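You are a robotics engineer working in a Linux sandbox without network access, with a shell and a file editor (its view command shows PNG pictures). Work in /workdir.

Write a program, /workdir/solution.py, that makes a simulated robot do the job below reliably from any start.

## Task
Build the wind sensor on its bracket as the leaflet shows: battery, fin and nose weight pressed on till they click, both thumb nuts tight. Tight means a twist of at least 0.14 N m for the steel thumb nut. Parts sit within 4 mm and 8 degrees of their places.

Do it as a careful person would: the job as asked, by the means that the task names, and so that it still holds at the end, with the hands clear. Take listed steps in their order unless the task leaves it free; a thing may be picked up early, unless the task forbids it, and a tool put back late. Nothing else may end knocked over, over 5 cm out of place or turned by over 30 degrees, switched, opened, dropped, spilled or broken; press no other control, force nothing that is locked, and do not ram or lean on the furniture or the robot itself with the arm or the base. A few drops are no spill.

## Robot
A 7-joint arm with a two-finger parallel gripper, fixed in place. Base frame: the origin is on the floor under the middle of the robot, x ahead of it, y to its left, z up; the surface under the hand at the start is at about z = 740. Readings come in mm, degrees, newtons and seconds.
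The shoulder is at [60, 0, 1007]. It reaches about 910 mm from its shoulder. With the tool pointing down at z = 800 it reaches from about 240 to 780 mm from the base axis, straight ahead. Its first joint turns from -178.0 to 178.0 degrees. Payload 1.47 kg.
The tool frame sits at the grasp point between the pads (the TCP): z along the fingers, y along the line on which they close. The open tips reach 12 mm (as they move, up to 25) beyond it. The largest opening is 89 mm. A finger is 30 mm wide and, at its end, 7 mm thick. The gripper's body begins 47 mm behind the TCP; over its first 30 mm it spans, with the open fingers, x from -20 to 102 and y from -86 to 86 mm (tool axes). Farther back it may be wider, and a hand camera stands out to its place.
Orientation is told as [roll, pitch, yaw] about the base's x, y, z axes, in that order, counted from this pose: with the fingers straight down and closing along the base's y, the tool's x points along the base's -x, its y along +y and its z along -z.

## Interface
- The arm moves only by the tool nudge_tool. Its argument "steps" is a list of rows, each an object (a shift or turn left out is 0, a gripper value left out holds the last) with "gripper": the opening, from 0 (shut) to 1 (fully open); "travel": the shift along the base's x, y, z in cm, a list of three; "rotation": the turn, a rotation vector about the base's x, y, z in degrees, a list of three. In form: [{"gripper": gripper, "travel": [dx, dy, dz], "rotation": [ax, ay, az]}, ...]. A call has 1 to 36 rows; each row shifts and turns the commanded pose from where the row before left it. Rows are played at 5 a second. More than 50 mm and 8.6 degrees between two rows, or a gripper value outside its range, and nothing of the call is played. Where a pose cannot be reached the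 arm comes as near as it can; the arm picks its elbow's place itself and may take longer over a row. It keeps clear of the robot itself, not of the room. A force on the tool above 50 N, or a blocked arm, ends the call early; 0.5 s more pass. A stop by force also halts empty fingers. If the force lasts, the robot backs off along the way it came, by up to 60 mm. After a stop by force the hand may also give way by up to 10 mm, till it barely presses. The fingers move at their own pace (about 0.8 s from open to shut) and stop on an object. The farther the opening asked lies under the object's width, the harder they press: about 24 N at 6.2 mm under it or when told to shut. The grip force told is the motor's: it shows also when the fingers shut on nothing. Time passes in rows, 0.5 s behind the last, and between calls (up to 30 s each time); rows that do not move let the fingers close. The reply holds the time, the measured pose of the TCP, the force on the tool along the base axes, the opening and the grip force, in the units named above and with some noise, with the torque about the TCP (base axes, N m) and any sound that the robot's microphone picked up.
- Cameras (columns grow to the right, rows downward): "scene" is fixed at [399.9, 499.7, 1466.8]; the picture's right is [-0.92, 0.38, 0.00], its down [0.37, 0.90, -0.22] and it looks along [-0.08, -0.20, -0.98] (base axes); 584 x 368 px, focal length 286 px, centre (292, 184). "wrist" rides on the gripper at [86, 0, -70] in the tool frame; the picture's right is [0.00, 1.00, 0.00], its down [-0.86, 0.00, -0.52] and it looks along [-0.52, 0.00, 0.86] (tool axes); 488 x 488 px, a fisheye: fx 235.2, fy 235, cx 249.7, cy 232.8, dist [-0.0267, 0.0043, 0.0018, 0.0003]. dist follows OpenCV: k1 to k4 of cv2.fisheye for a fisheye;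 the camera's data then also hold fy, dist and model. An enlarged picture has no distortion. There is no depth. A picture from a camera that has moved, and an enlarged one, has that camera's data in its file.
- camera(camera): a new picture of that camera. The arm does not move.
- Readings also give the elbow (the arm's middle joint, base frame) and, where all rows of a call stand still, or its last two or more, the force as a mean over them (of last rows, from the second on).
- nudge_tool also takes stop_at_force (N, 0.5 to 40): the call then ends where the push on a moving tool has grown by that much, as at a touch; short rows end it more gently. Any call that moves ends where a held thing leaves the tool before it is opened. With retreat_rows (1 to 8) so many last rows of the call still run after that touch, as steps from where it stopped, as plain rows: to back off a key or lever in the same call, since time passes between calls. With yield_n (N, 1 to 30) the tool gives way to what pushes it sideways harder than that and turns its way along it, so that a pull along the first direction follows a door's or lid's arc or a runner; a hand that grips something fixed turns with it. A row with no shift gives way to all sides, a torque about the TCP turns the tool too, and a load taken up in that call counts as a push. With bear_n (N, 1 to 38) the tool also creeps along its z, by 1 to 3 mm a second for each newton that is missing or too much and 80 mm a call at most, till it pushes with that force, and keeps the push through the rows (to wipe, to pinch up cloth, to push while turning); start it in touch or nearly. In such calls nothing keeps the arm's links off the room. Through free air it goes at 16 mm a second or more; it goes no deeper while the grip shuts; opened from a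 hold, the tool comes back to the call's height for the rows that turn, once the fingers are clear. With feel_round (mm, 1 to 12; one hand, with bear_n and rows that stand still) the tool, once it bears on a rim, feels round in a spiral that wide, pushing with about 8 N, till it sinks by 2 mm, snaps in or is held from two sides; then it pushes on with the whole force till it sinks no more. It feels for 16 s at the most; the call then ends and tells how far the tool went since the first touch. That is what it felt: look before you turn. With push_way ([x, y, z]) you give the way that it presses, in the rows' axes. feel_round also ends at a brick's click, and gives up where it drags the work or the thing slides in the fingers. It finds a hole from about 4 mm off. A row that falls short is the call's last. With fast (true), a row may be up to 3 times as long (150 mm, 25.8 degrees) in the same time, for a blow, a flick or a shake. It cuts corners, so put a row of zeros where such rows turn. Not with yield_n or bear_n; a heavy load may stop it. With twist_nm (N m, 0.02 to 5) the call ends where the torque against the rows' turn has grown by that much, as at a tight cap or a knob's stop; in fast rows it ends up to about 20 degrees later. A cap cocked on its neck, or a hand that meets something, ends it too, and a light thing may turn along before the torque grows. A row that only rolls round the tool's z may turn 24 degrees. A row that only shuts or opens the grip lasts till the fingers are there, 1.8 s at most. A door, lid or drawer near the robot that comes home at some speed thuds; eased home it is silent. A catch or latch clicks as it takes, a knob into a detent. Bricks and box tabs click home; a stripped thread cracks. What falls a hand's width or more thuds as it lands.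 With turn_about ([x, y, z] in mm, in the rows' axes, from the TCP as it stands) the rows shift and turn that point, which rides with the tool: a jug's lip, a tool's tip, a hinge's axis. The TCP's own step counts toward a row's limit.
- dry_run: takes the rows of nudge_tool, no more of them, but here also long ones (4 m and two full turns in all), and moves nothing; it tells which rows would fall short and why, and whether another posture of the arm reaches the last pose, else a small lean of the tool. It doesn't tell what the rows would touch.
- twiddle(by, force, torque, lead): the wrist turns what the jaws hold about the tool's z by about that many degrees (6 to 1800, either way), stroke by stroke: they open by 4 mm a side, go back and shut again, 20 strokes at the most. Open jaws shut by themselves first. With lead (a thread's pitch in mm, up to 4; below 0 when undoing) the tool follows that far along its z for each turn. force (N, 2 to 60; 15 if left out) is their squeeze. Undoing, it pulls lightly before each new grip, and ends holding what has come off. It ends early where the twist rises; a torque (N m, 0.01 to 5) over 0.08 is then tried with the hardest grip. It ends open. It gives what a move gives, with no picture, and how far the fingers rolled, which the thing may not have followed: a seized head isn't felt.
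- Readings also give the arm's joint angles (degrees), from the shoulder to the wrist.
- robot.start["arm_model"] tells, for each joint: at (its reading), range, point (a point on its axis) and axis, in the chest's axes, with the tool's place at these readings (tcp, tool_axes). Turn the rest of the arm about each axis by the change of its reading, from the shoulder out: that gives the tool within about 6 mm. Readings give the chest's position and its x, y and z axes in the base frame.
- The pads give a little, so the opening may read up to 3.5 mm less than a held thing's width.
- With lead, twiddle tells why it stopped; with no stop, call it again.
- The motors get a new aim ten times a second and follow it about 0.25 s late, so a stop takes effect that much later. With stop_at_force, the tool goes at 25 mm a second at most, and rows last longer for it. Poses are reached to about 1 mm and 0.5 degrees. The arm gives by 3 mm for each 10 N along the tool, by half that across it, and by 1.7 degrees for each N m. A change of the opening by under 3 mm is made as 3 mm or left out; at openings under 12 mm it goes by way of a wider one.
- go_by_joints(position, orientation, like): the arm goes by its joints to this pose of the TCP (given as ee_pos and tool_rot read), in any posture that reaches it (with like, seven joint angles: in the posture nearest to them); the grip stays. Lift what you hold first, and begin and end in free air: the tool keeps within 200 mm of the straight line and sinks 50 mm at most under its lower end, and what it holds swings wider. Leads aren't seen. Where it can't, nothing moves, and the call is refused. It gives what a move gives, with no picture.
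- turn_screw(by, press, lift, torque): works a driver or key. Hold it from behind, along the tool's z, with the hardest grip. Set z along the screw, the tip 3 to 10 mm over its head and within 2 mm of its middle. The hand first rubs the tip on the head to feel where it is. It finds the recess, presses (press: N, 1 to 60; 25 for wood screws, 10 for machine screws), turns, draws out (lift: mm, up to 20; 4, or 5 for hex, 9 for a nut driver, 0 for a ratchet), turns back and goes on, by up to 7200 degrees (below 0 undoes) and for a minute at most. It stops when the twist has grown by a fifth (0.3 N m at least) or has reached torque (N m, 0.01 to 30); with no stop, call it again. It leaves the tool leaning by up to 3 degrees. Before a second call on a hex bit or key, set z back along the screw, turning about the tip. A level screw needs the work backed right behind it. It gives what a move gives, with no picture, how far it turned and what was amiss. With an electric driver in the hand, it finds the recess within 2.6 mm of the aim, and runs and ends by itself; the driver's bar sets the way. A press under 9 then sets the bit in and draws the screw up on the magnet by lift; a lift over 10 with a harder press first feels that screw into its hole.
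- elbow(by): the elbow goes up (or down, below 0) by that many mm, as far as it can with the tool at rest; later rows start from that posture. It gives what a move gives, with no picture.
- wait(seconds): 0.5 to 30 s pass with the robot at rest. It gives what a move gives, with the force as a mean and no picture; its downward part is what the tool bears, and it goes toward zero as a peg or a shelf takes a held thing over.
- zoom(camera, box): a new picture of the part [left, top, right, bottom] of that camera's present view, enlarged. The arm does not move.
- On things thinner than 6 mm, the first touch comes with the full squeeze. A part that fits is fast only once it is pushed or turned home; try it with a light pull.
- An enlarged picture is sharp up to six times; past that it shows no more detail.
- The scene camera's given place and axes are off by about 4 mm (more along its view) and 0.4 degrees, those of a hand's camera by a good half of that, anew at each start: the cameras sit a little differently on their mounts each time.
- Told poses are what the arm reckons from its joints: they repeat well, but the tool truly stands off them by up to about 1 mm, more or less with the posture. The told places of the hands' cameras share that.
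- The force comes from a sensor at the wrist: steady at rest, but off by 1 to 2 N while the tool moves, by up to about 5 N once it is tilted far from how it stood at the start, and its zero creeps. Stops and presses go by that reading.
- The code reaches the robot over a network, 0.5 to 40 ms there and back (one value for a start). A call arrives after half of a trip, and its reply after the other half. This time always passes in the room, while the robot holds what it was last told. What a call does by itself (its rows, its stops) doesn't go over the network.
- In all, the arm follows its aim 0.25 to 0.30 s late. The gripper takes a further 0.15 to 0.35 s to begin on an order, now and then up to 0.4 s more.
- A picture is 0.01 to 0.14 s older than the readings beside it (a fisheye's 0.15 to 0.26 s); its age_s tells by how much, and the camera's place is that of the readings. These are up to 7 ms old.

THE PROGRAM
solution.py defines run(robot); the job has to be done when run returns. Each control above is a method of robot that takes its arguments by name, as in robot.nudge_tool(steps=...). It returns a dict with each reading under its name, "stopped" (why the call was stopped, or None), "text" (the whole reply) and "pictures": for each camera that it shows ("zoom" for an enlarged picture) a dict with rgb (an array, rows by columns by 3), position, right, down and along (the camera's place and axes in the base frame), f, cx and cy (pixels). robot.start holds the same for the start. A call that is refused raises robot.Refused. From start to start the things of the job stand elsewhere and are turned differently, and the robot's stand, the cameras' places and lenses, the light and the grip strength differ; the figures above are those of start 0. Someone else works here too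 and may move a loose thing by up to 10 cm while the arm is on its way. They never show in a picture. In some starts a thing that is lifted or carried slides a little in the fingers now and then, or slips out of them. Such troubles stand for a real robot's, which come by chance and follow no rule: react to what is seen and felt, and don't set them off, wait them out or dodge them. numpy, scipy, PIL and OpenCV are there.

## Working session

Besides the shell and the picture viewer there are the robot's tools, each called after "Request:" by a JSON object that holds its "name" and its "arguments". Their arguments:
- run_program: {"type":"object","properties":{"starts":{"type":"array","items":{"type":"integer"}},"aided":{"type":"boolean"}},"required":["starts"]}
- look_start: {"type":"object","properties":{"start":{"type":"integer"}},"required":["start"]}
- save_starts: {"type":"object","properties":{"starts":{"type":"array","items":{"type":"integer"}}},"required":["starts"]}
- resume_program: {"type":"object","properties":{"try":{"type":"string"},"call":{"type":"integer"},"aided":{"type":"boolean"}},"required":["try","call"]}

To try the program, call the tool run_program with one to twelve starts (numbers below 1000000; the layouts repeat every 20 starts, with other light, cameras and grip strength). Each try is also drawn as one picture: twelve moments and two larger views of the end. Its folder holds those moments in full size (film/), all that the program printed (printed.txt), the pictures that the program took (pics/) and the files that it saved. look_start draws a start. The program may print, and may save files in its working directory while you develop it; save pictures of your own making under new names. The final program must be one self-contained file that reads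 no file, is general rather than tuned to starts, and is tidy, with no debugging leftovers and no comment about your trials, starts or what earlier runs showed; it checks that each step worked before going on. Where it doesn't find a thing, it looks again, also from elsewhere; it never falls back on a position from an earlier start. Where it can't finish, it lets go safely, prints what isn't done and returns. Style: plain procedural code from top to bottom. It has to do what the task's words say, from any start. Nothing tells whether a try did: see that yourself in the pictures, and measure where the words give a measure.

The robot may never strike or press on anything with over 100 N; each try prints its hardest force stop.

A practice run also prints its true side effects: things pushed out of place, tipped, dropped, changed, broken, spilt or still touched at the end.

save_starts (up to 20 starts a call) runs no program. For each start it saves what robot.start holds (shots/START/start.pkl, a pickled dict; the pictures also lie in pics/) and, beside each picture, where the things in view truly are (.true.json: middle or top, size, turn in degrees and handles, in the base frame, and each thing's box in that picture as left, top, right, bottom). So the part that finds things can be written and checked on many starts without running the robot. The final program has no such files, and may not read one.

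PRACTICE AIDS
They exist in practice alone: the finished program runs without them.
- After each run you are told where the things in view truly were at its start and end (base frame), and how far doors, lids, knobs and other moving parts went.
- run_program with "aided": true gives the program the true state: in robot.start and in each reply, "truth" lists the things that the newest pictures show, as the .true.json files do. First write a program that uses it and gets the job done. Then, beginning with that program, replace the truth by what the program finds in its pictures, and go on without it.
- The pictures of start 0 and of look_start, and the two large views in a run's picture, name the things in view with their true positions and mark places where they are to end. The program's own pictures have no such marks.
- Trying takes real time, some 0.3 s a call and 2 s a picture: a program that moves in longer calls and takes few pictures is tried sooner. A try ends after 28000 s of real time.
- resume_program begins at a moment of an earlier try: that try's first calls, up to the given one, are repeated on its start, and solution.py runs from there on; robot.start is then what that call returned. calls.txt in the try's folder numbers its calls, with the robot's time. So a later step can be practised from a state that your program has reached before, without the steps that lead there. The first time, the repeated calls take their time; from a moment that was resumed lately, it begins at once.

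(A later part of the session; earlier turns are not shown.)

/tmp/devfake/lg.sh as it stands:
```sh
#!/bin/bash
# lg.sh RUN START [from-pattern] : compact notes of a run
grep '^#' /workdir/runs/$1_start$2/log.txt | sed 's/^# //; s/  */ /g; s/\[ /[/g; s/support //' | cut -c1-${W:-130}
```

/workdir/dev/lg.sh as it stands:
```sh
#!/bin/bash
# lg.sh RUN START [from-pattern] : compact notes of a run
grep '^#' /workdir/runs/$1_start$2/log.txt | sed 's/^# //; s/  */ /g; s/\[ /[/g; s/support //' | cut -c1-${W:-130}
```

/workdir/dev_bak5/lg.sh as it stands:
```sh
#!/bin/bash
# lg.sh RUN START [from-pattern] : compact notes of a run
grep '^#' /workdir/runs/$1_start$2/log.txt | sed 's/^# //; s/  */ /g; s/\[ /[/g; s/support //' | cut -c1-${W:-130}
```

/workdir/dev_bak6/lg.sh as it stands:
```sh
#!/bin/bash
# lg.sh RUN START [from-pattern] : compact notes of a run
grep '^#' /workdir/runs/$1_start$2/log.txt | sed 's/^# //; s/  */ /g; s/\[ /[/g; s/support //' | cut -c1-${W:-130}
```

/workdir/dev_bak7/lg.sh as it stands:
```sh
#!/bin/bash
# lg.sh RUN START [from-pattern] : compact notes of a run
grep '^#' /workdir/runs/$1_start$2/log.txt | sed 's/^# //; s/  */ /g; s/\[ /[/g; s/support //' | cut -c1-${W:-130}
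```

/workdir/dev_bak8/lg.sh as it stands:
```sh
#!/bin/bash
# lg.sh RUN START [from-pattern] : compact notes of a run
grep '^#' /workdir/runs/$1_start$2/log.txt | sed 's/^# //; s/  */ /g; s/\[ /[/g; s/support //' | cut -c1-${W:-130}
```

Request:
{"name": "run_program", "arguments": {"starts": [194,195,196,197,198,199,200,201,202,203,204,205], "aided": true}}

```text
start 194: the program ran to its end; ended at 1139 s after 599 calls; force stops 0; side effects: none; picture: runs/050_start194/film.png
truly, at the start (base frame, mm): bearing middle [272.0, 396.0, 751.0], turned 97.0 degrees; bearing middle [281.0, 474.0, 751.0], turned -172.0 degrees; rotor hub middle [623.0, 529.0, 754.0], turned 64.0 degrees; wind cup middle [384.0, 428.0, 748.0], turned 178.0 degrees; wind cup middle [326.0, 806.0, 748.0], turned 105.0 degrees; wind cup middle [516.0, 512.0, 748.0], turned -162.0 degrees; vane arm middle [488.0, 227.0, 754.0], turned -47.0 degrees; tail fin middle [883.0, 310.0, 787.0], turned -51.0 degrees; nose weight middle [681.0, 411.0, 751.0], turned 103.0 degrees; sensor battery middle [621.0, 90.0, 756.0], turned -63.0 degrees; steel thumb nut middle [641.0, 171.0, 748.0], turned 0.0 degrees; steel thumb nut middle [267.0, 538.0, 748.0], turned 144.0 degrees
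truly, at the end (base frame, mm): bearing middle [651.0, 297.0, 831.0], turned 173.0 degrees; rotor hub middle [481.0, 466.0, 822.0], turned -45.0 degrees; wind cup middle [462.0, 515.0, 827.0], turned 106.0 degrees; wind cup middle [448.0, 426.0, 827.0], turned -134.0 degrees; wind cup middle [532.0, 458.0, 826.0], turned -15.0 degrees; vane arm middle [674.0, 273.0, 856.0], turned -45.0 degrees; tail fin middle [733.0, 215.0, 888.0], turned -44.0 degrees; nose weight middle [614.0, 333.0, 865.0], turned 62.0 degrees; sensor battery middle [566.0, 382.0, 798.0], turned -45.0 degrees; steel thumb nut middle [481.0, 467.0, 845.0], turned 136.0 degrees; steel thumb nut middle [651.0, 297.0, 879.0], turned 129.0 degrees
fit_part: the cup 3 sits too awkwardly in the hand
The wind sensor is built.

start 195: the program ran to its end; ended at 1031 s after 542 calls; force stops 0; side effects: none; picture: runs/050_start195/film.png
truly, at the start (base frame, mm): bearing middle [405.0, 319.0, 751.0], turned 65.0 degrees; bearing middle [662.0, 331.0, 751.0], turned 165.0 degrees; rotor hub middle [455.0, 189.0, 754.0], turned 53.0 degrees; wind cup middle [299.0, 473.0, 748.0], turned -24.0 degrees; wind cup middle [489.0, 519.0, 748.0], turned 39.0 degrees; wind cup middle [459.0, 568.0, 750.0], turned 39.0 degrees; vane arm middle [655.0, 100.0, 754.0], turned -149.0 degrees; tail fin middle [873.0, 87.0, 787.0], turned -31.0 degrees; nose weight middle [707.0, 228.0, 751.0], turned 63.0 degrees; sensor battery middle [649.0, -56.0, 756.0], turned -75.0 degrees; steel thumb nut middle [538.0, 166.0, 748.0], turned -51.0 degrees; steel thumb nut middle [699.0, 11.0, 748.0], turned -8.0 degrees
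truly, at the end (base frame, mm): bearing middle [686.0, 191.0, 831.0], turned 150.0 degrees; rotor hub middle [517.0, 360.0, 822.0], turned -46.0 degrees; wind cup middle [568.0, 351.0, 826.0], turned -16.0 degrees; wind cup middle [499.0, 409.0, 827.0], turned 104.0 degrees; wind cup middle [483.0, 321.0, 827.0], turned -136.0 degrees; vane arm middle [708.0, 167.0, 856.0], turned -46.0 degrees; tail fin middle [766.0, 107.0, 888.0], turned -48.0 degrees; nose weight middle [650.0, 229.0, 865.0], turned -9.0 degrees; sensor battery middle [601.0, 276.0, 798.0], turned -45.0 degrees; steel thumb nut middle [516.0, 361.0, 845.0], turned 54.0 degrees; steel thumb nut middle [686.0, 191.0, 879.0], turned 38.0 degrees
The wind sensor is built.

start 196: the program ran to its end; ended at 1095 s after 594 calls; force stops 0; side effects: none; picture: runs/050_start196/film.png
truly, at the start (base frame, mm): bearing middle [157.0, 352.0, 751.0], turned 57.0 degrees; bearing middle [41.0, 474.0, 751.0], turned -90.0 degrees; rotor hub middle [462.0, 182.0, 754.0], turned -161.0 degrees; wind cup middle [330.0, 492.0, 748.0], turned 85.0 degrees; wind cup middle [207.0, 455.0, 748.0], turned -103.0 degrees; wind cup middle [415.0, 595.0, 748.0], turned 16.0 degrees; vane arm middle [595.0, 25.0, 754.0], turned -43.0 degrees; tail fin middle [616.0, 179.0, 787.0], turned -71.0 degrees; nose weight middle [574.0, 370.0, 751.0], turned -104.0 degrees; sensor battery middle [449.0, 447.0, 756.0], turned 51.0 degrees; steel thumb nut middle [404.0, 321.0, 748.0], turned -85.0 degrees; steel thumb nut middle [266.0, 401.0, 748.0], turned -142.0 degrees; fin stand middle [615.0, 184.0, 748.0], turned -71.0 degrees
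truly, at the end (base frame, mm): bearing middle [545.0, 262.0, 831.0], turned 40.0 degrees; rotor hub middle [375.0, 432.0, 822.0], turned 76.0 degrees; wind cup middle [356.0, 480.0, 826.0], turned 106.0 degrees; wind cup middle [427.0, 424.0, 826.0], turned -14.0 degrees; wind cup middle [343.0, 391.0, 827.0], turned -134.0 degrees; vane arm middle [567.0, 239.0, 856.0], turned -45.0 degrees; tail fin middle [626.0, 180.0, 888.0], turned -46.0 degrees; nose weight middle [507.0, 299.0, 865.0], turned -146.0 degrees; sensor battery middle [460.0, 346.0, 798.0], turned 134.0 degrees; steel thumb nut middle [544.0, 262.0, 879.0], turned -131.0 degrees; steel thumb nut middle [375.0, 431.0, 845.0], turned 178.0 degrees; fin stand middle [615.0, 184.0, 748.0], turned -71.0 degrees
fit_part: the nose isn't seen in the hand
The wind sensor is built.

start 197: the program ran to its end; ended at 1110 s after 588 calls; force stops 0; side effects: none; picture: runs/050_start197/film.png
truly, at the start (base frame, mm): bearing middle [488.0, 41.0, 751.0], turned -106.0 degrees; bearing middle [612.0, 94.0, 751.0], turned 23.0 degrees; rotor hub middle [573.0, 454.0, 754.0], turned 166.0 degrees; wind cup middle [370.0, 282.0, 748.0], turned -38.0 degrees; wind cup middle [306.0, 544.0, 748.0], turned -145.0 degrees; wind cup middle [486.0, 232.0, 748.0], turned -79.0 degrees; vane arm middle [721.0, -29.0, 754.0], turned -19.0 degrees; tail fin middle [928.0, -55.0, 787.0], turned -44.0 degrees; sensor battery middle [710.0, 264.0, 756.0], turned -73.0 degrees; steel thumb nut middle [606.0, 352.0, 748.0], turned -65.0 degrees
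truly, at the end (base frame, mm): bearing middle [721.0, 85.0, 831.0], turned -92.0 degrees; rotor hub middle [551.0, 254.0, 822.0], turned -166.0 degrees; wind cup middle [602.0, 246.0, 827.0], turned -16.0 degrees; wind cup middle [534.0, 304.0, 826.0], turned 104.0 degrees; wind cup middle [517.0, 215.0, 827.0], turned -136.0 degrees; vane arm middle [728.0, 53.0, 856.0], turned -79.0 degrees; tail fin middle [788.0, -225.0, 751.0], turned 105.0 degrees; nose weight middle [711.0, 136.0, 865.0], turned -145.0 degrees; sensor battery middle [636.0, 170.0, 798.0], turned 136.0 degrees; steel thumb nut middle [721.0, 85.0, 879.0], turned -16.0 degrees; steel thumb nut middle [552.0, 255.0, 845.0], turned -80.0 degrees
fit_part: the arm falls short
fit_part: there is no way to set the fin down
fit_part: there is no way to set the fin down
fit_part: there is no way to set the fin down
fit_part: there is no way to set the fin down
fit_part: there is no way to set the fin down
fit_part: there is no way to set the fin down
fit_part: there is no way to set the fin down
fit_part: there is no way to set the fin down
fit_part: there is no way to set the fin down
fit_part: there is no way to set the fin down
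fit_part: there is no way to set the fin down
Given up: there is no way to set the fin down. Not done: fin.

start 198: the program ran to its end; ended at 1563 s after 840 calls; force stops 0; side effects: none; picture: runs/050_start198/film.png
truly, at the start (base frame, mm): bearing middle [500.0, -209.0, 751.0], turned -155.0 degrees; rotor hub middle [686.0, -8.0, 754.0], turned 164.0 degrees; wind cup middle [408.0, -172.0, 748.0], turned 44.0 degrees; wind cup middle [430.0, 233.0, 750.0], turned 76.0 degrees; wind cup middle [492.0, -107.0, 748.0], turned 127.0 degrees; vane arm middle [598.0, -395.0, 754.0], turned -7.0 degrees; tail fin middle [678.0, -558.0, 787.0], turned -96.0 degrees; nose weight middle [526.0, -338.0, 751.0], turned 18.0 degrees; sensor battery middle [527.0, -522.0, 756.0], turned 136.0 degrees; steel thumb nut middle [462.0, -385.0, 748.0], turned 107.0 degrees; steel thumb nut middle [385.0, -91.0, 748.0], turned -115.0 degrees
truly, at the end (base frame, mm): bearing middle [570.0, -350.0, 831.0], turned 120.0 degrees; rotor hub middle [570.0, -110.0, 822.0], turned 30.0 degrees; wind cup middle [592.0, -62.0, 826.0], turned 60.0 degrees; wind cup middle [519.0, -115.0, 827.0], turned -180.0 degrees; wind cup middle [601.0, -152.0, 826.0], turned -60.0 degrees; vane arm middle [569.0, -383.0, 856.0], turned -92.0 degrees; tail fin middle [566.0, -466.0, 888.0], turned -93.0 degrees; nose weight middle [572.0, -298.0, 865.0], turned 105.0 degrees; sensor battery middle [570.0, -230.0, 798.0], turned -90.0 degrees; steel thumb nut middle [570.0, -110.0, 845.0], turned -163.0 degrees; steel thumb nut middle [570.0, -350.0, 879.0], turned -114.0 degrees
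fit_part: the cup 3 doesn't lie as it seemed to
fit_part: the fingers missed the cup 1
fit_part: the cup 3 isn't seen in its place
fit_part: stopped on the way (the held thing left the tool; the commanded pose is now the measured one)
fit_part: the fingers missed the cup 3
fit_part: the cup 3 isn't seen in its place
fit_part: the nut 2 doesn't seem to sit right
The wind sensor is built.

start 199: the program ran to its end; ended at 1191 s after 663 calls; force stops 0; side effects: none; picture: runs/050_start199/film.png
truly, at the start (base frame, mm): bearing middle [495.0, -339.0, 751.0], turned 86.0 degrees; bearing middle [350.0, -371.0, 751.0], turned -48.0 degrees; rotor hub middle [411.0, -56.0, 754.0], turned -108.0 degrees; wind cup middle [543.0, -92.0, 748.0], turned -53.0 degrees; wind cup middle [664.0, -254.0, 748.0], turned -109.0 degrees; wind cup middle [375.0, 29.0, 748.0], turned 103.0 degrees; vane arm middle [361.0, -612.0, 754.0], turned 90.0 degrees; tail fin middle [475.0, -544.0, 787.0], turned -121.0 degrees; sensor battery middle [323.0, -478.0, 756.0], turned -88.0 degrees; steel thumb nut middle [328.0, 75.0, 748.0], turned -133.0 degrees; steel thumb nut middle [393.0, -287.0, 748.0], turned -5.0 degrees; fin stand middle [478.0, -539.0, 748.0], turned -121.0 degrees; leaflet middle [809.0, -209.0, 873.0], turned -94.0 degrees
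truly, at the end (base frame, mm): bearing middle [520.0, -400.0, 831.0], turned -137.0 degrees; rotor hub middle [520.0, -159.0, 822.0], turned 32.0 degrees; wind cup middle [468.0, -166.0, 826.0], turned -178.0 degrees; wind cup middle [552.0, -201.0, 827.0], turned -58.0 degrees; wind cup middle [540.0, -111.0, 827.0], turned 62.0 degrees; vane arm middle [520.0, -432.0, 856.0], turned -90.0 degrees; tail fin middle [520.0, -515.0, 888.0], turned -91.0 degrees; nose weight middle [520.0, -347.0, 865.0], turned -76.0 degrees; sensor battery middle [520.0, -280.0, 798.0], turned -90.0 degrees; steel thumb nut middle [520.0, -400.0, 879.0], turned -163.0 degrees; steel thumb nut middle [520.0, -160.0, 845.0], turned -6.0 degrees; fin stand middle [478.0, -539.0, 748.0], turned -121.0 degrees
fit_part: the bearing 2 isn't seen in the hand
fit_part: the cup 3 sits too awkwardly in the hand
fit_part: the cup 2 sits too awkwardly in the hand
The wind sensor is built.

start 200: the program ran to its end; ended at 1017 s after 559 calls; force stops 0; side effects: none; picture: runs/050_start200/film.png
truly, at the start (base frame, mm): bearing middle [510.0, 454.0, 751.0], turned 117.0 degrees; bearing middle [226.0, 513.0, 751.0], turned 125.0 degrees; rotor hub middle [455.0, 277.0, 754.0], turned -60.0 degrees; wind cup middle [151.0, 577.0, 748.0], turned 162.0 degrees; wind cup middle [407.0, 495.0, 748.0], turned 66.0 degrees; wind cup middle [621.0, 453.0, 748.0], turned -95.0 degrees; vane arm middle [658.0, 277.0, 754.0], turned -69.0 degrees; tail fin middle [776.0, 158.0, 787.0], turned -53.0 degrees; nose weight middle [857.0, 192.0, 751.0], turned 146.0 degrees; sensor battery middle [540.0, 229.0, 756.0], turned 139.0 degrees; steel thumb nut middle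 [287.0, 284.0, 748.0], turned -112.0 degrees; steel thumb nut middle [340.0, 366.0, 748.0], turned 37.0 degrees
truly, at the end (base frame, mm): bearing middle [615.0, 262.0, 831.0], turned 132.0 degrees; rotor hub middle [446.0, 432.0, 822.0], turned -167.0 degrees; wind cup middle [497.0, 422.0, 826.0], turned -17.0 degrees; wind cup middle [428.0, 481.0, 826.0], turned 103.0 degrees; wind cup middle [412.0, 392.0, 827.0], turned -136.0 degrees; vane arm middle [639.0, 239.0, 856.0], turned -45.0 degrees; tail fin middle [697.0, 180.0, 888.0], turned -46.0 degrees; nose weight middle [579.0, 299.0, 865.0], turned -168.0 degrees; sensor battery middle [530.0, 346.0, 798.0], turned 135.0 degrees; steel thumb nut middle [445.0, 431.0, 845.0], turned -99.0 degrees; steel thumb nut middle [615.0, 262.0, 879.0], turned -128.0 degrees; fin stand middle [772.0, 163.0, 748.0], turned -53.0 degrees
The wind sensor is built.

start 201: the program ran to its end; ended at 1122 s after 600 calls; force stops 0; side effects: none; picture: runs/050_start201/film.png
truly, at the start (base frame, mm): bearing middle [291.0, 398.0, 751.0], turned 106.0 degrees; bearing middle [290.0, 253.0, 751.0], turned -74.0 degrees; rotor hub middle [330.0, 70.0, 754.0], turned -73.0 degrees; wind cup middle [593.0, 557.0, 748.0], turned -51.0 degrees; wind cup middle [537.0, 310.0, 748.0], turned -47.0 degrees; wind cup middle [467.0, 486.0, 752.0], turned 170.0 degrees; vane arm middle [661.0, -220.0, 754.0], turned -88.0 degrees; tail fin middle [412.0, -236.0, 787.0], turned -124.0 degrees; nose weight middle [443.0, 39.0, 751.0], turned -14.0 degrees; sensor battery middle [525.0, -26.0, 756.0], turned -177.0 degrees; steel thumb nut middle [293.0, 299.0, 748.0], turned 88.0 degrees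; steel thumb nut middle [469.0, -42.0, 748.0], turned 120.0 degrees
truly, at the end (base frame, mm): bearing middle [470.0, 0.0, 831.0], turned -165.0 degrees; rotor hub middle [470.0, 240.0, 822.0], turned 150.0 degrees; wind cup middle [418.0, 234.0, 827.0], turned -180.0 degrees; wind cup middle [500.0, 197.0, 826.0], turned -60.0 degrees; wind cup middle [491.0, 287.0, 827.0], turned 60.0 degrees; vane arm middle [470.0, -32.0, 856.0], turned -90.0 degrees; tail fin middle [469.0, -115.0, 888.0], turned -91.0 degrees; nose weight middle [470.0, 53.0, 865.0], turned -103.0 degrees; sensor battery middle [470.0, 120.0, 798.0], turned -90.0 degrees; steel thumb nut middle [470.0, 0.0, 879.0], turned 88.0 degrees; steel thumb nut middle [470.0, 240.0, 845.0], turned 0.0 degrees; leaflet middle [731.0, 198.0, 873.0], turned -77.0 degrees; fin stand middle [415.0, -231.0, 748.0], turned -124.0 degrees
The wind sensor is built.

start 202: the program ran to its end; ended at 1003 s after 518 calls; force stops 0; side effects: none; picture: runs/050_start202/film.png
truly, at the start (base frame, mm): bearing middle [467.0, 510.0, 751.0], turned -71.0 degrees; bearing middle [362.0, 336.0, 751.0], turned -144.0 degrees; rotor hub middle [638.0, 372.0, 754.0], turned -62.0 degrees; wind cup middle [428.0, 440.0, 748.0], turned 11.0 degrees; wind cup middle [416.0, 644.0, 748.0], turned -64.0 degrees; wind cup middle [481.0, 252.0, 748.0], turned -131.0 degrees; vane arm middle [551.0, -28.0, 754.0], turned 85.0 degrees; tail fin middle [483.0, -83.0, 787.0], turned -71.0 degrees; nose weight middle [610.0, -52.0, 751.0], turned 68.0 degrees; sensor battery middle [633.0, 52.0, 756.0], turned -43.0 degrees; steel thumb nut middle [558.0, 398.0, 748.0], turned -62.0 degrees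; steel thumb nut middle [502.0, 156.0, 748.0], turned -71.0 degrees; cup stand middle [558.0, 550.0, 752.0], turned -90.0 degrees
truly, at the end (base frame, mm): bearing middle [570.0, 100.0, 831.0], turned -174.0 degrees; rotor hub middle [570.0, 340.0, 822.0], turned -89.0 degrees; wind cup middle [591.0, 388.0, 827.0], turned 61.0 degrees; wind cup middle [602.0, 298.0, 827.0], turned -59.0 degrees; wind cup middle [519.0, 334.0, 827.0], turned -179.0 degrees; vane arm middle [570.0, 67.0, 856.0], turned -90.0 degrees; tail fin middle [570.0, -16.0, 888.0], turned -90.0 degrees; nose weight middle [570.0, 152.0, 865.0], turned 132.0 degrees; sensor battery middle [570.0, 220.0, 798.0], turned 90.0 degrees; steel thumb nut middle [570.0, 100.0, 879.0], turned -152.0 degrees; steel thumb nut middle [570.0, 340.0, 845.0], turned -131.0 degrees; fin stand middle [481.0, -78.0, 748.0], turned -71.0 degrees; leaflet middle [850.0, 193.0, 873.0], turned -83.0 degrees
The wind sensor is built.

start 203: the program ran to its end; ended at 1153 s after 622 calls; force stops 0; side effects: none; picture: runs/050_start203/film.png
truly, at the start (base frame, mm): bearing middle [370.0, 345.0, 751.0], turned 10.0 degrees; bearing middle [580.0, 448.0, 751.0], turned 111.0 degrees; rotor hub middle [517.0, 244.0, 754.0], turned -16.0 degrees; wind cup middle [457.0, 306.0, 748.0], turned -150.0 degrees; wind cup middle [512.0, 521.0, 748.0], turned 127.0 degrees; wind cup middle [279.0, 668.0, 748.0], turned 43.0 degrees; vane arm middle [685.0, 34.0, 754.0], turned 94.0 degrees; tail fin middle [823.0, 76.0, 787.0], turned -50.0 degrees; nose weight middle [527.0, 378.0, 751.0], turned -81.0 degrees; sensor battery middle [305.0, 375.0, 756.0], turned 106.0 degrees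; steel thumb nut middle [635.0, 167.0, 748.0], turned -47.0 degrees; steel thumb nut middle [717.0, 279.0, 748.0], turned 99.0 degrees; cup stand middle [395.0, 536.0, 752.0], turned -45.0 degrees
truly, at the end (base frame, mm): bearing middle [721.0, 227.0, 831.0], turned 66.0 degrees; rotor hub middle [552.0, 396.0, 822.0], turned -165.0 degrees; wind cup middle [519.0, 356.0, 827.0], turned -135.0 degrees; wind cup middle [533.0, 445.0, 826.0], turned 105.0 degrees; wind cup middle [604.0, 388.0, 826.0], turned -15.0 degrees; vane arm middle [744.0, 203.0, 856.0], turned -46.0 degrees; tail fin middle [801.0, 142.0, 888.0], turned -48.0 degrees; nose weight middle [685.0, 264.0, 865.0], turned 151.0 degrees; sensor battery middle [636.0, 311.0, 798.0], turned 135.0 degrees; steel thumb nut middle [552.0, 396.0, 845.0], turned -1.0 degrees; steel thumb nut middle [721.0, 226.0, 879.0], turned 115.0 degrees
fit_part: the nose is caught
fit_part: the nose is no longer where it was
The wind sensor is built.

start 204: the program ran to its end; ended at 1052 s after 540 calls; force stops 0; side effects: none; picture: runs/050_start204/film.png
truly, at the start (base frame, mm): bearing middle [356.0, -281.0, 751.0], turned 160.0 degrees; bearing middle [438.0, -290.0, 751.0], turned 32.0 degrees; rotor hub middle [646.0, -64.0, 754.0], turned 63.0 degrees; wind cup middle [386.0, 354.0, 748.0], turned 63.0 degrees; wind cup middle [494.0, 17.0, 748.0], turned 41.0 degrees; wind cup middle [363.0, -112.0, 748.0], turned 146.0 degrees; vane arm middle [441.0, -513.0, 754.0], turned -111.0 degrees; tail fin middle [610.0, -458.0, 787.0], turned -77.0 degrees; nose weight middle [544.0, -546.0, 751.0], turned 20.0 degrees; sensor battery middle [604.0, -189.0, 756.0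], turned -137.0 degrees; steel thumb nut middle [591.0, -243.0, 748.0], turned 163.0 degrees; steel thumb nut middle [342.0, 154.0, 748.0], turned -76.0 degrees
truly, at the end (base frame, mm): bearing middle [520.0, -300.0, 831.0], turned -140.0 degrees; rotor hub middle [520.0, -60.0, 822.0], turned -90.0 degrees; wind cup middle [542.0, -13.0, 827.0], turned 60.0 degrees; wind cup middle [550.0, -103.0, 826.0], turned -60.0 degrees; wind cup middle [468.0, -66.0, 827.0], turned -180.0 degrees; vane arm middle [519.0, -332.0, 856.0], turned -92.0 degrees; tail fin middle [516.0, -415.0, 888.0], turned -93.0 degrees; nose weight middle [522.0, -247.0, 865.0], turned 18.0 degrees; sensor battery middle [520.0, -180.0, 798.0], turned -90.0 degrees; steel thumb nut middle [520.0, -60.0, 845.0], turned 132.0 degrees; steel thumb nut middle [520.0, -300.0, 879.0], turned -136.0 degrees; fin stand middle [609.0, -453.0, 748.0], turned -77.0 degrees
fit_part: the nut 1 is no longer where it was
The wind sensor is built.

start 205: the program ran to its end; ended at 1066 s after 575 calls; force stops 0; side effects: none; picture: runs/050_start205/film.png
truly, at the start (base frame, mm): bearing middle [508.0, 503.0, 751.0], turned 29.0 degrees; bearing middle [578.0, 555.0, 751.0], turned -51.0 degrees; rotor hub middle [224.0, 526.0, 754.0], turned 145.0 degrees; wind cup middle [402.0, 307.0, 748.0], turned 174.0 degrees; wind cup middle [455.0, 656.0, 748.0], turned 111.0 degrees; wind cup middle [451.0, 378.0, 748.0], turned 144.0 degrees; vane arm middle [651.0, 241.0, 754.0], turned 59.0 degrees; tail fin middle [911.0, 210.0, 787.0], turned -42.0 degrees; nose weight middle [559.0, 96.0, 751.0], turned 62.0 degrees; sensor battery middle [655.0, 72.0, 756.0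], turned -148.0 degrees; steel thumb nut middle [532.0, 167.0, 748.0], turned 5.0 degrees; steel thumb nut middle [578.0, 276.0, 748.0], turned 48.0 degrees
truly, at the end (base frame, mm): bearing middle [686.0, 262.0, 831.0], turned -66.0 degrees; rotor hub middle [517.0, 431.0, 822.0], turned -166.0 degrees; wind cup middle [483.0, 391.0, 826.0], turned -136.0 degrees; wind cup middle [568.0, 422.0, 826.0], turned -16.0 degrees; wind cup middle [498.0, 480.0, 827.0], turned 105.0 degrees; vane arm middle [709.0, 238.0, 856.0], turned -45.0 degrees; tail fin middle [767.0, 179.0, 888.0], turned -46.0 degrees; nose weight middle [649.0, 298.0, 865.0], turned 78.0 degrees; sensor battery middle [601.0, 346.0, 798.0], turned -45.0 degrees; steel thumb nut middle [686.0, 262.0, 879.0], turned 28.0 degrees; steel thumb nut middle [516.0, 431.0, 845.0], turned 61.0 degrees
The wind sensor is built.
```

```bash
cd /workdir/dev; W=200 ./lg.sh 050 197 | sed -n '/checkpoint 11/,$p' | head -60; grep -n "checkpoint 11" ../runs/050_start197/log.txt; sed -n '/checkpoint 11/,$p' ../runs/050_start197/log.txt | cut -c1-420 | head -70
```

```text
checkpoint 11 486
plan fin 22.035414830139207 17.1 -30 [0. 0. 0.]
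swing vane -30 vane 0.24270461650117747
measure vane 127 [0.02 0.19 0.15 0.28 0.31 -0.01] 0.86 300
measure vane 128 [0.3 -0.26 0.03 0.59 -0.25 -0.06] 0.88 300
measure fin 129 [-0.18 -0.06 0.57 0. 0. -0.48] 0.95 246
measure fin 130 [-0.31 0.36 0.17 0.36 0.38 0.3 ] 1.00 150
measure fin 131 [-0.09 0.35 0.03 0.31 0.04 -0.04] 1.00 156
measure vane 133 [-0.66 -0.56 -0.46 -0.76 2.33 1.29] 0.86 8
measure vane 135 [-0.53 -0.62 -0.33 -0.98 0.32 -0.03] 0.94 521
measure fin 136 [0.17 -0.15 -0.07 -0.06 0.11 -0.09] 0.78 158
measure fin 137 [0.32 -0.09 -0.02 -0.05 0.49 0.07] 0.83 154
felt [-0.14 0.12 7.54 -0.2 0.01 0.14] [-0.3 0.7 0.9]
borne [-0.09 0.46 6.67 -0.05 -0.19 0.09] [-0.3 1.2 3.8]
borne [-0.09 0.46 6.67 -0.05 -0.19 0.09] [-0.3 1. 3.7]
borne [-0.3 0.49 5.67 0.15 -0.29 0.12] [0. 0.5 5.2]
borne [-0.25 0.67 5.47 0.16 -0.29 0.02] [-0.5 0.8 6.1]
felt [0.57 1. 8.27 0.01 0.41 0.07] [-0.3 -0.3 0.3]
borne [0.74 1.8 6.7 0.22 0.21 0.19] [-0.3 -0.1 3.8]
borne [0.72 1.7 6.7 0.22 0.21 0.19] [-0.3 -0.2 3.7]
borne [0.68 1.77 5.6 0.29 0.21 0.17] [-0.2 0.5 5.2]
borne [0.65 1.75 5.41 0.36 0.11 0.14] [-0.2 -0.2 5.6]
felt [-1.04 0.42 14.89 0.17 0.61 -0.18] [-0.4 1.6 -0.3]
felt [-0.75 -0.65 19.85 -0.69 0.6 0.11] [-0.3 1.1 -1.2]
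felt [-0.97 1.8 21.17 0.5 0.41 0.09] [0.5 2.2 -3.2]
felt [1.41 -0.42 6.77 -0.19 -0.59 0.14] [0. -1. 2.4]
borne [1.35 -0.25 6.47 -0.12 -0.59 0.12] [0. -0.6 3.6]
borne [1.54 0.21 5.49 0.08 -0.69 0.14] [0.3 -0.7 5.7]
borne [1.48 -0.04 5.39 0.15 -0.69 0.12] [0.3 -0.9 6. ]
felt [-3.07 0.07 18.64 -0.14 0.71 0.22] [-0.5 1.5 -1.8]
felt [2.34 1.64 21.34 0.42 -0.39 0.32] [-0.2 -1.4 -1.3]
felt [-4.25 0.68 13.05 -0.14 0.71 0.22] [-0.4 0.5 -0.1]
TROUBLE the arm falls short
measure fin 138 [0.66 0.06 -0.28 0.02 0.22 -0.11] 0.85 159
TROUBLE there is no way to set the fin down
measure fin 139 [0.44 0.25 -0.22 0.08 -0.09 -0.23] 0.81 164
TROUBLE there is no way to set the fin down
measure fin 140 [0.76 -0.01 -0.33 -0.01 -0.54 -0.02] 0.87 163
TROUBLE there is no way to set the fin down
measure fin 141 [0.09 -0.01 -0.07 -0.02 -0.07 -0.03] 0.87 163
TROUBLE there is no way to set the fin down
measure fin 142 [0.06 -0.01 -0.06 -0.01 -0.04 0.01] 0.87 164
TROUBLE there is no way to set the fin down
measure fin 143 [0.01 -0.02 -0.04 -0.01 -0. 0.02] 0.88 164
TROUBLE there is no way to set the fin down
measure fin 144 [-0.01 -0.01 -0.03 -0. 0.01 0.01] 0.87 164
TROUBLE there is no way to set the fin down
measure fin 145 [-0. -0. -0.03 -0. 0.01 -0. ] 0.87 164
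TROUBLE there is no way to set the fin down
measure fin 146 [-0.01 0.01 -0.03 0. 0.01 -0.02] 0.87 164
TROUBLE there is no way to set the fin down
measure fin 147 [-0. 0. -0.03 -0. 0.01 -0.01] 0.87 164
TROUBLE there is no way to set the fin down
measure fin 148 [-0. -0.01 -0.03 -0.01 0.01 0.01] 0.88 163
TROUBLE there is no way to set the fin down
measure fin 149 [-0. 0.01 -0.03 0. 0.01 -0.01] 0.88 162
656:# checkpoint 11 486
# checkpoint 11 486
# plan fin 22.035414830139207 17.1 -30 [0. 0. 0.]
# swing vane -30 vane 0.24270461650117747
487 nudge_tool {'steps': (1, [0.0, 0.0, 0.0], [0.0, 0.0, 0.0])} t 963.9 real 1492 [670.6, 121.4, 962.7] [-0.1, -0.1, -175.6] [0.4, 0.2, -0.2] [-0.02, 0.07, -0.01] 24.8 0.0 [10.1, 31.1, 1.6, 75.1, -0.7, 73.9, 7.3] {'mean force': [0.49, 0.16, -0.22]} 
488 go_by_joints {'position': [750.47, 53.43, 970.04], 'orientation': [0.11, 2.43, 132.62], 'like': [5.11, 54.41, 0.0, 35.14, -1.99, 89.08, 52.47]} t 965.7 real 1494 [750.6, 52.9, 970.1] [0.1, 2.2, 132.4] [0.5, 0.4, -0.1] [-0.06, 0.08, -0.01] 24.8 0.0 [5.5, 54.6, -1.5, 34.8, -0.6, 89.3, 52.3] {} 
489 nudge_tool {'steps': (3, [-0.31, -0.08, -58.75], [0.03, 0.03, -0.01])} t 966.9 real 1495 [750.6, 53.8, 912.4] [0.1, 2.3, 132.5] [0.7, 0.2, 0.2] [-0.02, 0.11, -0.02] 24.8 0.2 [5.8, 50.6, -1.6, 51.4, -0.7, 76.7, 52.5] {} 
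490 wait {'seconds': 0.6} t 968.0 real 1496 [750.3, 53.9, 911.1] [0.1, 2.2, 132.5] [0.8, 0.3, 0.2] [-0.03, 0.13, -0.01] 24.8 0.3 [5.8, 50.6, -1.5, 51.5, -0.7, 76.6, 52.5] {'mean force': [0.71, 0.28, -0.12]} 
491 zoom {'camera': 'wrist', 'box': [106, 82, 394, 371]} t None real 1497 127 {} 
# measure vane 127 [ 0.02  0.19  0.15  0.28  0.31 -0.01] support 0.86 300
492 nudge_tool {'steps': (1, [0.24, -0.93, -12.66], [0.42, 0.0, -0.0])} t 968.9 real 1498 [750.5, 52.4, 898.5] [-0.3, 2.0, 132.5] [0.3, -0.1, -0.1] [0.01, 0.06, -0.01] 24.8 0.1 [5.5, 50.4, -1.4, 54.0, -0.3, 74.2, 52.2] {} 
493 nudge_tool {'steps': (7, [0.78, -0.63, -27.82], [-0.0, 0.0, 0.0]), 'stop_at_force': 6} t 970.8 real 1500 [751.1, 51.8, 870.2] [-0.3, 1.9, 132.5] [0.4, 0.0, -0.2] [0.0, 0.08, -0.01] 24.8 0.0 [5.5, 51.3, -1.4, 57.0, -0.3, 70.3, 52.1] {} 
494 nudge_tool {'steps': (1, [0.0, 0.0, 0.0], [0.0, 0.0, 0.0])} t 972.2 real 1501 [751.1, 51.8, 870.1] [-0.3, 1.9, 132.5] [0.6, -0.1, 0.1] [0.01, 0.11, -0.01] 11.9 27.8 [5.5, 51.3, -1.4, 57.0, -0.3, 70.3, 52.1] {'mean force': [0.52, -0.04, -0.05]} 
495 nudge_tool {'steps': (6, [-20.18, -10.52, 0.0], [0.0, 0.0, -30.0])} t 974.0 real 1504 [730.9, 41.4, 870.4] [-0.2, 2.0, 102.6] [0.4, 0.6, -0.1] [-0.03, 0.1, -0.01] 11.9 27.8 [8.5, 46.2, -7.2, 66.0, 3.5, 67.5, 79.7] {} 
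496 nudge_tool {'steps': (1, [0.0, 0.0, 0.0], [0.0, 0.0, 0.0])} t 975.1 real 1506 [730.9, 41.3, 870.4] [-0.2, 2.0, 102.6] [0.5, 0.3, -0.2] [-0.04, 0.09, 0.0] 22.0 0.1 [8.6, 46.2, -7.2, 66.0, 3.5, 67.5, 79.7] {'mean force': [0.49, 0.3, -0.09]} 
497 nudge_tool {'steps': (5, [-0.43, 1.39, 39.97], [0.0, 0.0, 0.0]), 'stop_at_force': 15} t 977.3 real 1507 [731.0, 42.5, 911.3] [-0.3, 2.0, 102.6] [0.4, 0.4, -0.1] [-0.06, 0.09, -0.02] 22.0 0.0 [8.6, 44.8, -7.4, 61.7, 3.4, 73.2, 79.8] {} 
498 wait {'seconds': 0.6} t 978.4 real 1508 [730.6, 42.7, 910.4] [-0.2, 2.0, 102.6] [0.6, 0.3, -0.4] [-0.04, 0.11, -0.01] 22.0 0.1 [8.6, 44.9, -7.4, 61.7, 3.4, 73.2, 79.8] {'mean force': [0.47, 0.29, -0.03]} 
499 zoom {'camera': 'wrist', 'box': [104, 83, 393, 372]} t None real 1509 128 {} 
# measure vane 128 [ 0.3  -0.26  0.03  0.59 -0.25 -0.06] support 0.88 300
500 nudge_tool {'steps': (1, [0.0, 0.0, 0.0], [0.0, 0.0, 0.0])} t 979.7 real 1511 [730.6, 42.7, 910.4] [-0.2, 2.0, 102.6] [0.6, 0.4, 0.0] [-0.05, 0.11, -0.02] 28.8 0.0 [8.6, 44.9, -7.4, 61.7, 3.4, 73.2, 79.8] {'mean force': [0.48, 0.27, -0.01]} 
501 nudge_tool {'steps': (3, [-0.11, 0.01, 59.19], [0.08, -0.01, 0.0])} t 981.2 real 1512 [730.7, 43.0, 970.1] [-0.2, 2.0, 102.6] [0.2, 0.1, -0.5] [-0.01, 0.05, -0.01] 28.8 0.0 [8.0, 45.3, -7.5, 51.1, 3.4, 83.2, 79.8] {} 
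502 go_by_joints {'position': [888.83, -33.25, 826.94], 'orientation': [-0.04, 48.05, 151.91], 'like': [-0.4, 64.24, 0.0, 56.98, -56.27, 24.53, 73.02]} t 983.1 real 1514 [888.8, -33.4, 826.3] [0.4, 48.1, 152.0] [0.8, 0.2, -0.2] [-0.03, 0.07, -0.06] 28.8 0.1 [0.9, 64.4, -2.2, 57.0, -54.0, 24.2, 72.4] {} 
503 wait {'seconds': 0.6} t 984.3 real 1515 [888.9, -33.2, 826.8] [0.2, 48.1, 151.9] [0.8, 0.0, -0.1] [-0.01, 0.07, -0.05] 28.8 0.1 [0.8, 64.3, -2.2, 57.0, -53.9, 24.1, 72.4] {'mean force': [0.68, 0.07, 0.01]} 
504 zoom {'camera': 'wrist', 'box': [168, 143, 339, 314]} t None real 1516 129 {} 
# measure fin 129 [-0.18 -0.06  0.57  0.    0.   -0.48] support 0.95 246
505 nudge_tool {'steps': (1, [7.56, -4.32, -7.61], [-0.0, 0.06, -0.51])} t 985.3 real 1517 [896.4, -37.3, 819.1] [0.2, 48.0, 151.9] [0.3, 0.0, -0.2] [0.01, 0.04, -0.03] 28.8 0.0 [0.1, 67.6, -1.3, 52.6, -52.7, 24.9, 70.3] {} 
506 nudge_tool {'steps': (7, [18.27, -9.95, -18.74], [0.0, -0.0, -0.0]), 'stop_at_force': 6} t 987.5 real 1519 [914.6, -47.7, 800.4] [0.1, 48.0, 151.3] [0.7, -0.3, -0.1] [0.02, 0.06, 0.0] 28.8 0.0 [-1.1, 78.7, 1.4, 36.0, -48.3, 29.2, 62.9] {} 
507 nudge_tool {'steps': (1, [0.0, 0.0, 0.0], [0.0, 0.0, 0.0])} t 988.9 real 1520 [914.6, -47.7, 800.5] [0.1, 48.0, 151.3] [0.6, 0.0, -0.1] [-0.01, 0.07, -0.04] 4.0 25.5 [-1.1, 78.7, 1.4, 36.0, -48.3, 29.2, 62.9] {'mean force': [0.65, -0.15, 0.01]} 
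508 nudge_tool {'steps': (3, [-0.0, 0.0, 20.0], [-0.0, -0.0, 0.0])} t 990.2 real 1522 [914.6, -47.4, 819.9] [0.1, 48.0, 151.3] [0.6, 0.0, -0.2] [-0.02, 0.06, -0.04] 4.0 25.8 [-1.2, 75.4, 1.7, 38.9, -48.2, 29.6, 62.5] {} 
509 wait {'seconds': 0.6} t 991.3 real 1523 [914.7, -47.4, 820.2] [0.1, 48.0, 151.3] [0.5, 0.0, -0.3] [-0.01, 0.04, -0.04] 4.0 25.6 [-1.2, 75.4, 1.7, 38.9, -48.2, 29.6, 62.5] {'mean force': [0.55, 0.08, -0.37]} 
510 zoom {'camera': 'wrist', 'box': [178, 194, 320, 336]} t None real 1525 130 {} 
# measure fin 130 [-0.31  0.36  0.17  0.36  0.38  0.3 ] support 1.00 150
511 go_by_joints {'position': [744.45, -18.39, 970.03], 'orientation': [0.62, 45.43, 102.62], 'like': [12.39, 44.24, 0.0, 62.59, -46.55, 78.74, 101.94]} t 993.5 real 1528 [744.7, -18.5, 969.6] [0.7, 45.5, 102.7] [0.2, 0.0, 0.1] [0.04, 0.05, -0.02] 4.0 26.0 [12.9, 44.2, -0.9, 62.8, -46.1, 78.4, 101.8] {} 
512 nudge_tool {'steps': (2, [-0.38, -0.15, -37.67], [0.04, 0.03, -0.02])} t 994.4 real 1529 [744.0, -18.9, 932.7] [0.6, 45.5, 102.7] [0.6, 0.0, 0.3] [0.04, 0.08, -0.07] 4.0 25.7 [12.9, 45.5, -1.3, 66.2, -46.6, 74.8, 105.0] {} 
513 wait {'seconds': 0.6} t 995.5 real 1531 [744.0, -18.7, 932.7] [0.7, 45.4, 102.7] [0.5, 0.4, -0.1] [-0.02, 0.07, -0.06] 4.0 25.9 [12.9, 45.5, -1.3, 66.1, -46.6, 74.8, 105.0] {'mean force': [0.44, 0.09, -0.11]} 
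514 zoom {'camera': 'wrist', 'box': [177, 194, 320, 337]} t None real 1532 131 {} 
# measure fin 131 [-0.09  0.35  0.03  0.31  0.04 -0.04] support 1.00 156
515 zoom {'camera': 'wrist', 'box': [208, 258, 288, 338]} t None real 1533 132 {} 
516 zoom {'camera': 'wrist', 'box': [136, 251, 363, 478]} t None real 1535 133 {} 
# measure vane 133 [-0.66 -0.56 -0.46 -0.76  2.33  1.29] support 0.86 8
517 nudge_tool {'steps': (2, [-0.07, -0.16, 37.64], [-0.03, 0.04, 0.05])} t 998.0 real 1539 [744.0, -19.0, 970.8] [0.7, 45.4, 102.7] [0.4, -0.2, 0.0] [0.04, 0.06, -0.05] 4.0 25.7 [13.2, 44.0, -1.5, 63.0, -45.6, 78.2, 101.6] {} 
518 go_by_joints {'position': [731.02, -23.49, 961.01], 'orientation': [-0.01, 0.03, -177.51], 'like': [-2.01, 45.61, 0.0, 51.66, -0.03, 82.72, -4.54]} t 1001.0 real 1543 [731.2, -23.6, 961.2] [0.0, -0.1, -177.4] [0.2, 0.3, -0.2] [-0.05, 0.05, 0.0] 4.0 25.6 [-2.4, 45.8, 0.8, 51.4, -0.5, 82.9, -4.4] {} 
519 wait {'seconds': 0.6} t 1002.2 real 1544 [731.2, -23.7, 961.1] [0.0, -0.1, -177.5] [0.3, 0.3, -0.2] [-0.04, 0.05, 0.0] 4.0 24.9 [-2.4, 45.7, 0.8, 51.5, -0.6, 82.9, -4.3] {'mean force': [0.25, 0.24, -0.3]} 
520 zoom {'camera': 'wrist', 'box': [206, 149, 290, 233]} t None real 1545 134 {} 
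521 zoom {'camera': 'wrist', 'box': [68, 97, 291, 319]} t None real 1546 135 {} 
# measure vane 135 [-0.53 -0.62 -0.33 -0.98  0.32 -0.03] support 0.94 521
522 go_by_joints {'position': [743.84, -18.12, 970.02], 'orientation': [1.05, 45.47, 102.95], 'like': [12.46, 44.33, 0.0, 62.43, -46.54, 79.04, 101.7]} t 1005.6 real 1550 [744.6, -17.9, 970.1] [0.9, 45.7, 103.0] [0.2, 0.2, -0.1] [-0.01, 0.03, -0.03] 4.0 25.8 [13.0, 44.3, -0.8, 62.6, -46.3, 78.6, 101.8] {} 
523 nudge_tool {'steps': (2, [-0.4, -0.16, -38.05], [0.04, 0.03, -0.03])} t 1006.6 real 1552 [743.5, -18.7, 931.9] [0.9, 45.6, 103.0] [0.2, 0.2, 0.1] [0.02, 0.03, -0.03] 4.0 25.8 [12.9, 45.5, -1.2, 66.4, -46.8, 74.9, 105.1] {} 
524 wait {'seconds': 0.6} t 1007.7 real 1553 [743.4, -18.6, 932.1] [0.9, 45.6, 103.0] [0.5, 0.1, 0.4] [0.06, 0.07, -0.05] 4.0 24.8 [12.8, 45.5, -1.2, 66.4, -46.8, 74.9, 105.0] {'mean force': [0.47, 0.06, 0.33]} 
525 zoom {'camera': 'wrist', 'box': [177, 194, 320, 337]} t None real 1555 136 {} 
# measure fin 136 [ 0.17 -0.15 -0.07 -0.06  0.11 -0.09] support 0.78 158
526 nudge_tool {'steps': (2, [-0.07, 0.73, -8.92], [-0.09, -0.08, 0.09])} t 1008.8 real 1557 [743.5, -17.6, 923.1] [0.9, 45.6, 103.0] [0.3, -0.1, 0.0] [0.03, 0.03, -0.03] 4.0 25.6 [13.0, 46.0, -1.3, 66.8, -46.9, 74.2, 105.8] {} 
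527 wait {'seconds': 0.6} t 1009.9 real 1558 [743.5, -17.5, 923.2] [0.9, 45.6, 103.0] [0.5, 0.1, 0.1] [0.03, 0.06, -0.05] 4.0 25.5 [12.9, 46.0, -1.3, 66.8, -46.9, 74.2, 105.8] {'mean force': [0.37, -0.01, -0.09]} 
528 zoom {'camera': 'wrist', 'box': [177, 194, 321, 337]} t None real 1560 137 {} 
# measure fin 137 [ 0.32 -0.09 -0.02 -0.05  0.49  0.07] support 0.83 154
529 nudge_tool {'steps': (1, [-0.12, 0.81, -2.52], [-0.46, -0.15, -0.07])} t 1010.7 real 1561 [743.7, -16.6, 921.0] [1.2, 46.0, 103.2] [0.4, -0.1, 0.1] [0.04, 0.06, -0.05] 4.0 25.8 [13.3, 46.5, -1.5, 66.6, -47.2, 74.5, 106.0] {} 
530 nudge_tool {'steps': (17, [-0.23, 0.83, -16.52], [0.0, -0.0, -0.0]), 'stop_at_force': 3} t 1014.9 real 1570 [743.3, -15.8, 905.6] [1.2, 46.0, 103.2] [0.2, 0.8, 1.0] [0.03, 0.06, -0.04] 4.0 25.5 [13.4, 47.3, -1.7, 67.4, -47.3, 73.2, 107.2] {'stopped': 'stopped in row 17: the force on the tool changed by as much as was ask'} 
# felt [-0.14  0.12  7.54 -0.2   0.01  0.14] [-0.3  0.7  0.9]
531 nudge_tool {'steps': (6, [0.0, 0.0, 0.0], [0.0, 0.0, 0.0]), 'bear_n': 4.1, 'push_way': [0, 0, -1], 'yield_n': 1} t 1016.7 real 1574 [743.5, -15.6, 904.7] [1.0, 46.2, 103.0] [0.2, 1.3, 3.9] [-0.06, 0.06, -0.05] 4.0 25.7 [13.5, 47.4, -1.8, 67.6, -47.5, 73.0, 107.6] {'mean force': [0.19, 1.33, 2.83]} 
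# borne [-0.09  0.46  6.67 -0.05 -0.19  0.09] [-0.3  1.2  3.8]
532 nudge_tool {'steps': (6, [0.0, 0.0, 0.0], [0.0, 0.0, 0.0]), 'bear_n': 4.1, 'push_way': [0, 0, -1], 'yield_n': 1} t 1018.4 real 1577 [743.5, -15.6, 904.7] [1.0, 46.2, 103.0] [0.2, 1.1, 3.8] [-0.04, 0.05, -0.04] 4.0 26.0 [13.5, 47.4, -1.8, 67.6, -47.5, 73.0, 107.6] {'mean force': [0.21, 1.16, 3.8]} 
# borne [-0.09  0.46  6.67 -0.05 -0.19  0.09] [-0.3  1.   3.7]
533 nudge_tool {'steps': (6, [0.0, 0.0, 0.0], [0.0, 0.0, 0.0]), 'bear_n': 6.1, 'push_way': [0, 0, -1], 'yield_n': 1} t 1020.2 real 1580 [743.3, -15.3, 903.7] [0.7, 46.3, 102.8] [0.5, 0.6, 5.3] [-0.06, 0.01, -0.04] 4.0 25.6 [13.6, 47.3, -1.9, 67.8, -47.6, 72.8, 107.9] {'mean force': [0.17, 1.02, 5.08]} 
# borne [-0.3   0.49  5.67  0.15 -0.29  0.12] [0.  0.5 5.2]
534 nudge_tool {'steps': (6, [0.0, 0.0, 0.0], [0.0, 0.0, 0.0]), 'bear_n': 6.1, 'push_way': [0, 0, -1], 'yield_n': 1} t 1022.0 real 1582 [743.5, -15.3, 903.5] [0.7, 46.3, 102.7] [0.0, 0.9, 6.2] [-0.1, -0.02, -0.02] 4.0 25.6 [13.6, 47.4, -2.0, 67.8, -47.6, 72.8, 108.0] {'mean force': [0.12, 0.87, 5.85]} 
# borne [-0.25  0.67  5.47  0.16 -0.29  0.02] [-0.5  0.8  6.1]
535 nudge_tool {'steps': (4, [0.21, -0.95, 18.51], [0.0, 0.0, 0.0])} t 1023.3 real 1585 [742.5, -15.5, 915.8] [0.8, 46.6, 102.8] [0.0, 0.7, -2.4] [-0.18, 0.0, -0.02] 4.0 25.6 [13.8, 46.4, -2.1, 67.6, -47.5, 73.7, 107.1] {} 
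536 nudge_tool {'steps': (1, [0.4, -0.1, 4.2], [0.25, 0.22, -0.01])} t 1024.1 real 1587 [743.6, -15.2, 918.3] [1.5, 46.4, 103.5] [-0.8, 2.0, -7.8] [-0.37, -0.05, 0.01] 4.0 26.2 [13.8, 46.9, -2.1, 66.5, -47.1, 74.5, 106.1] {} 
537 nudge_tool {'steps': (15, [-0.63, 0.49, -14.76], [0.16, -0.1, -0.08]), 'stop_at_force': 3} t 1027.6 real 1595 [744.0, -15.6, 906.4] [0.9, 45.6, 102.9] [0.2, -0.2, 0.4] [0.01, 0.03, -0.02] 4.0 25.3 [13.4, 47.2, -2.0, 67.4, -46.7, 72.9, 107.0] {} 
# felt [0.57 1.   8.27 0.01 0.41 0.07] [-0.3 -0.3  0.3]
538 nudge_tool {'steps': (6, [0.0, 0.0, 0.0], [0.0, 0.0, 0.0]), 'bear_n': 4.1, 'push_way': [0, 0, -1], 'yield_n': 1} t 1029.4 real 1599 [744.6, -15.4, 904.8] [0.6, 45.8, 102.8] [0.2, 0.0, 3.9] [-0.08, 0.01, -0.02] 4.0 26.1 [13.5, 47.4, -2.1, 67.4, -46.9, 72.7, 107.4] {'mean force': [0.16, 0.04, 3.21]} 
```

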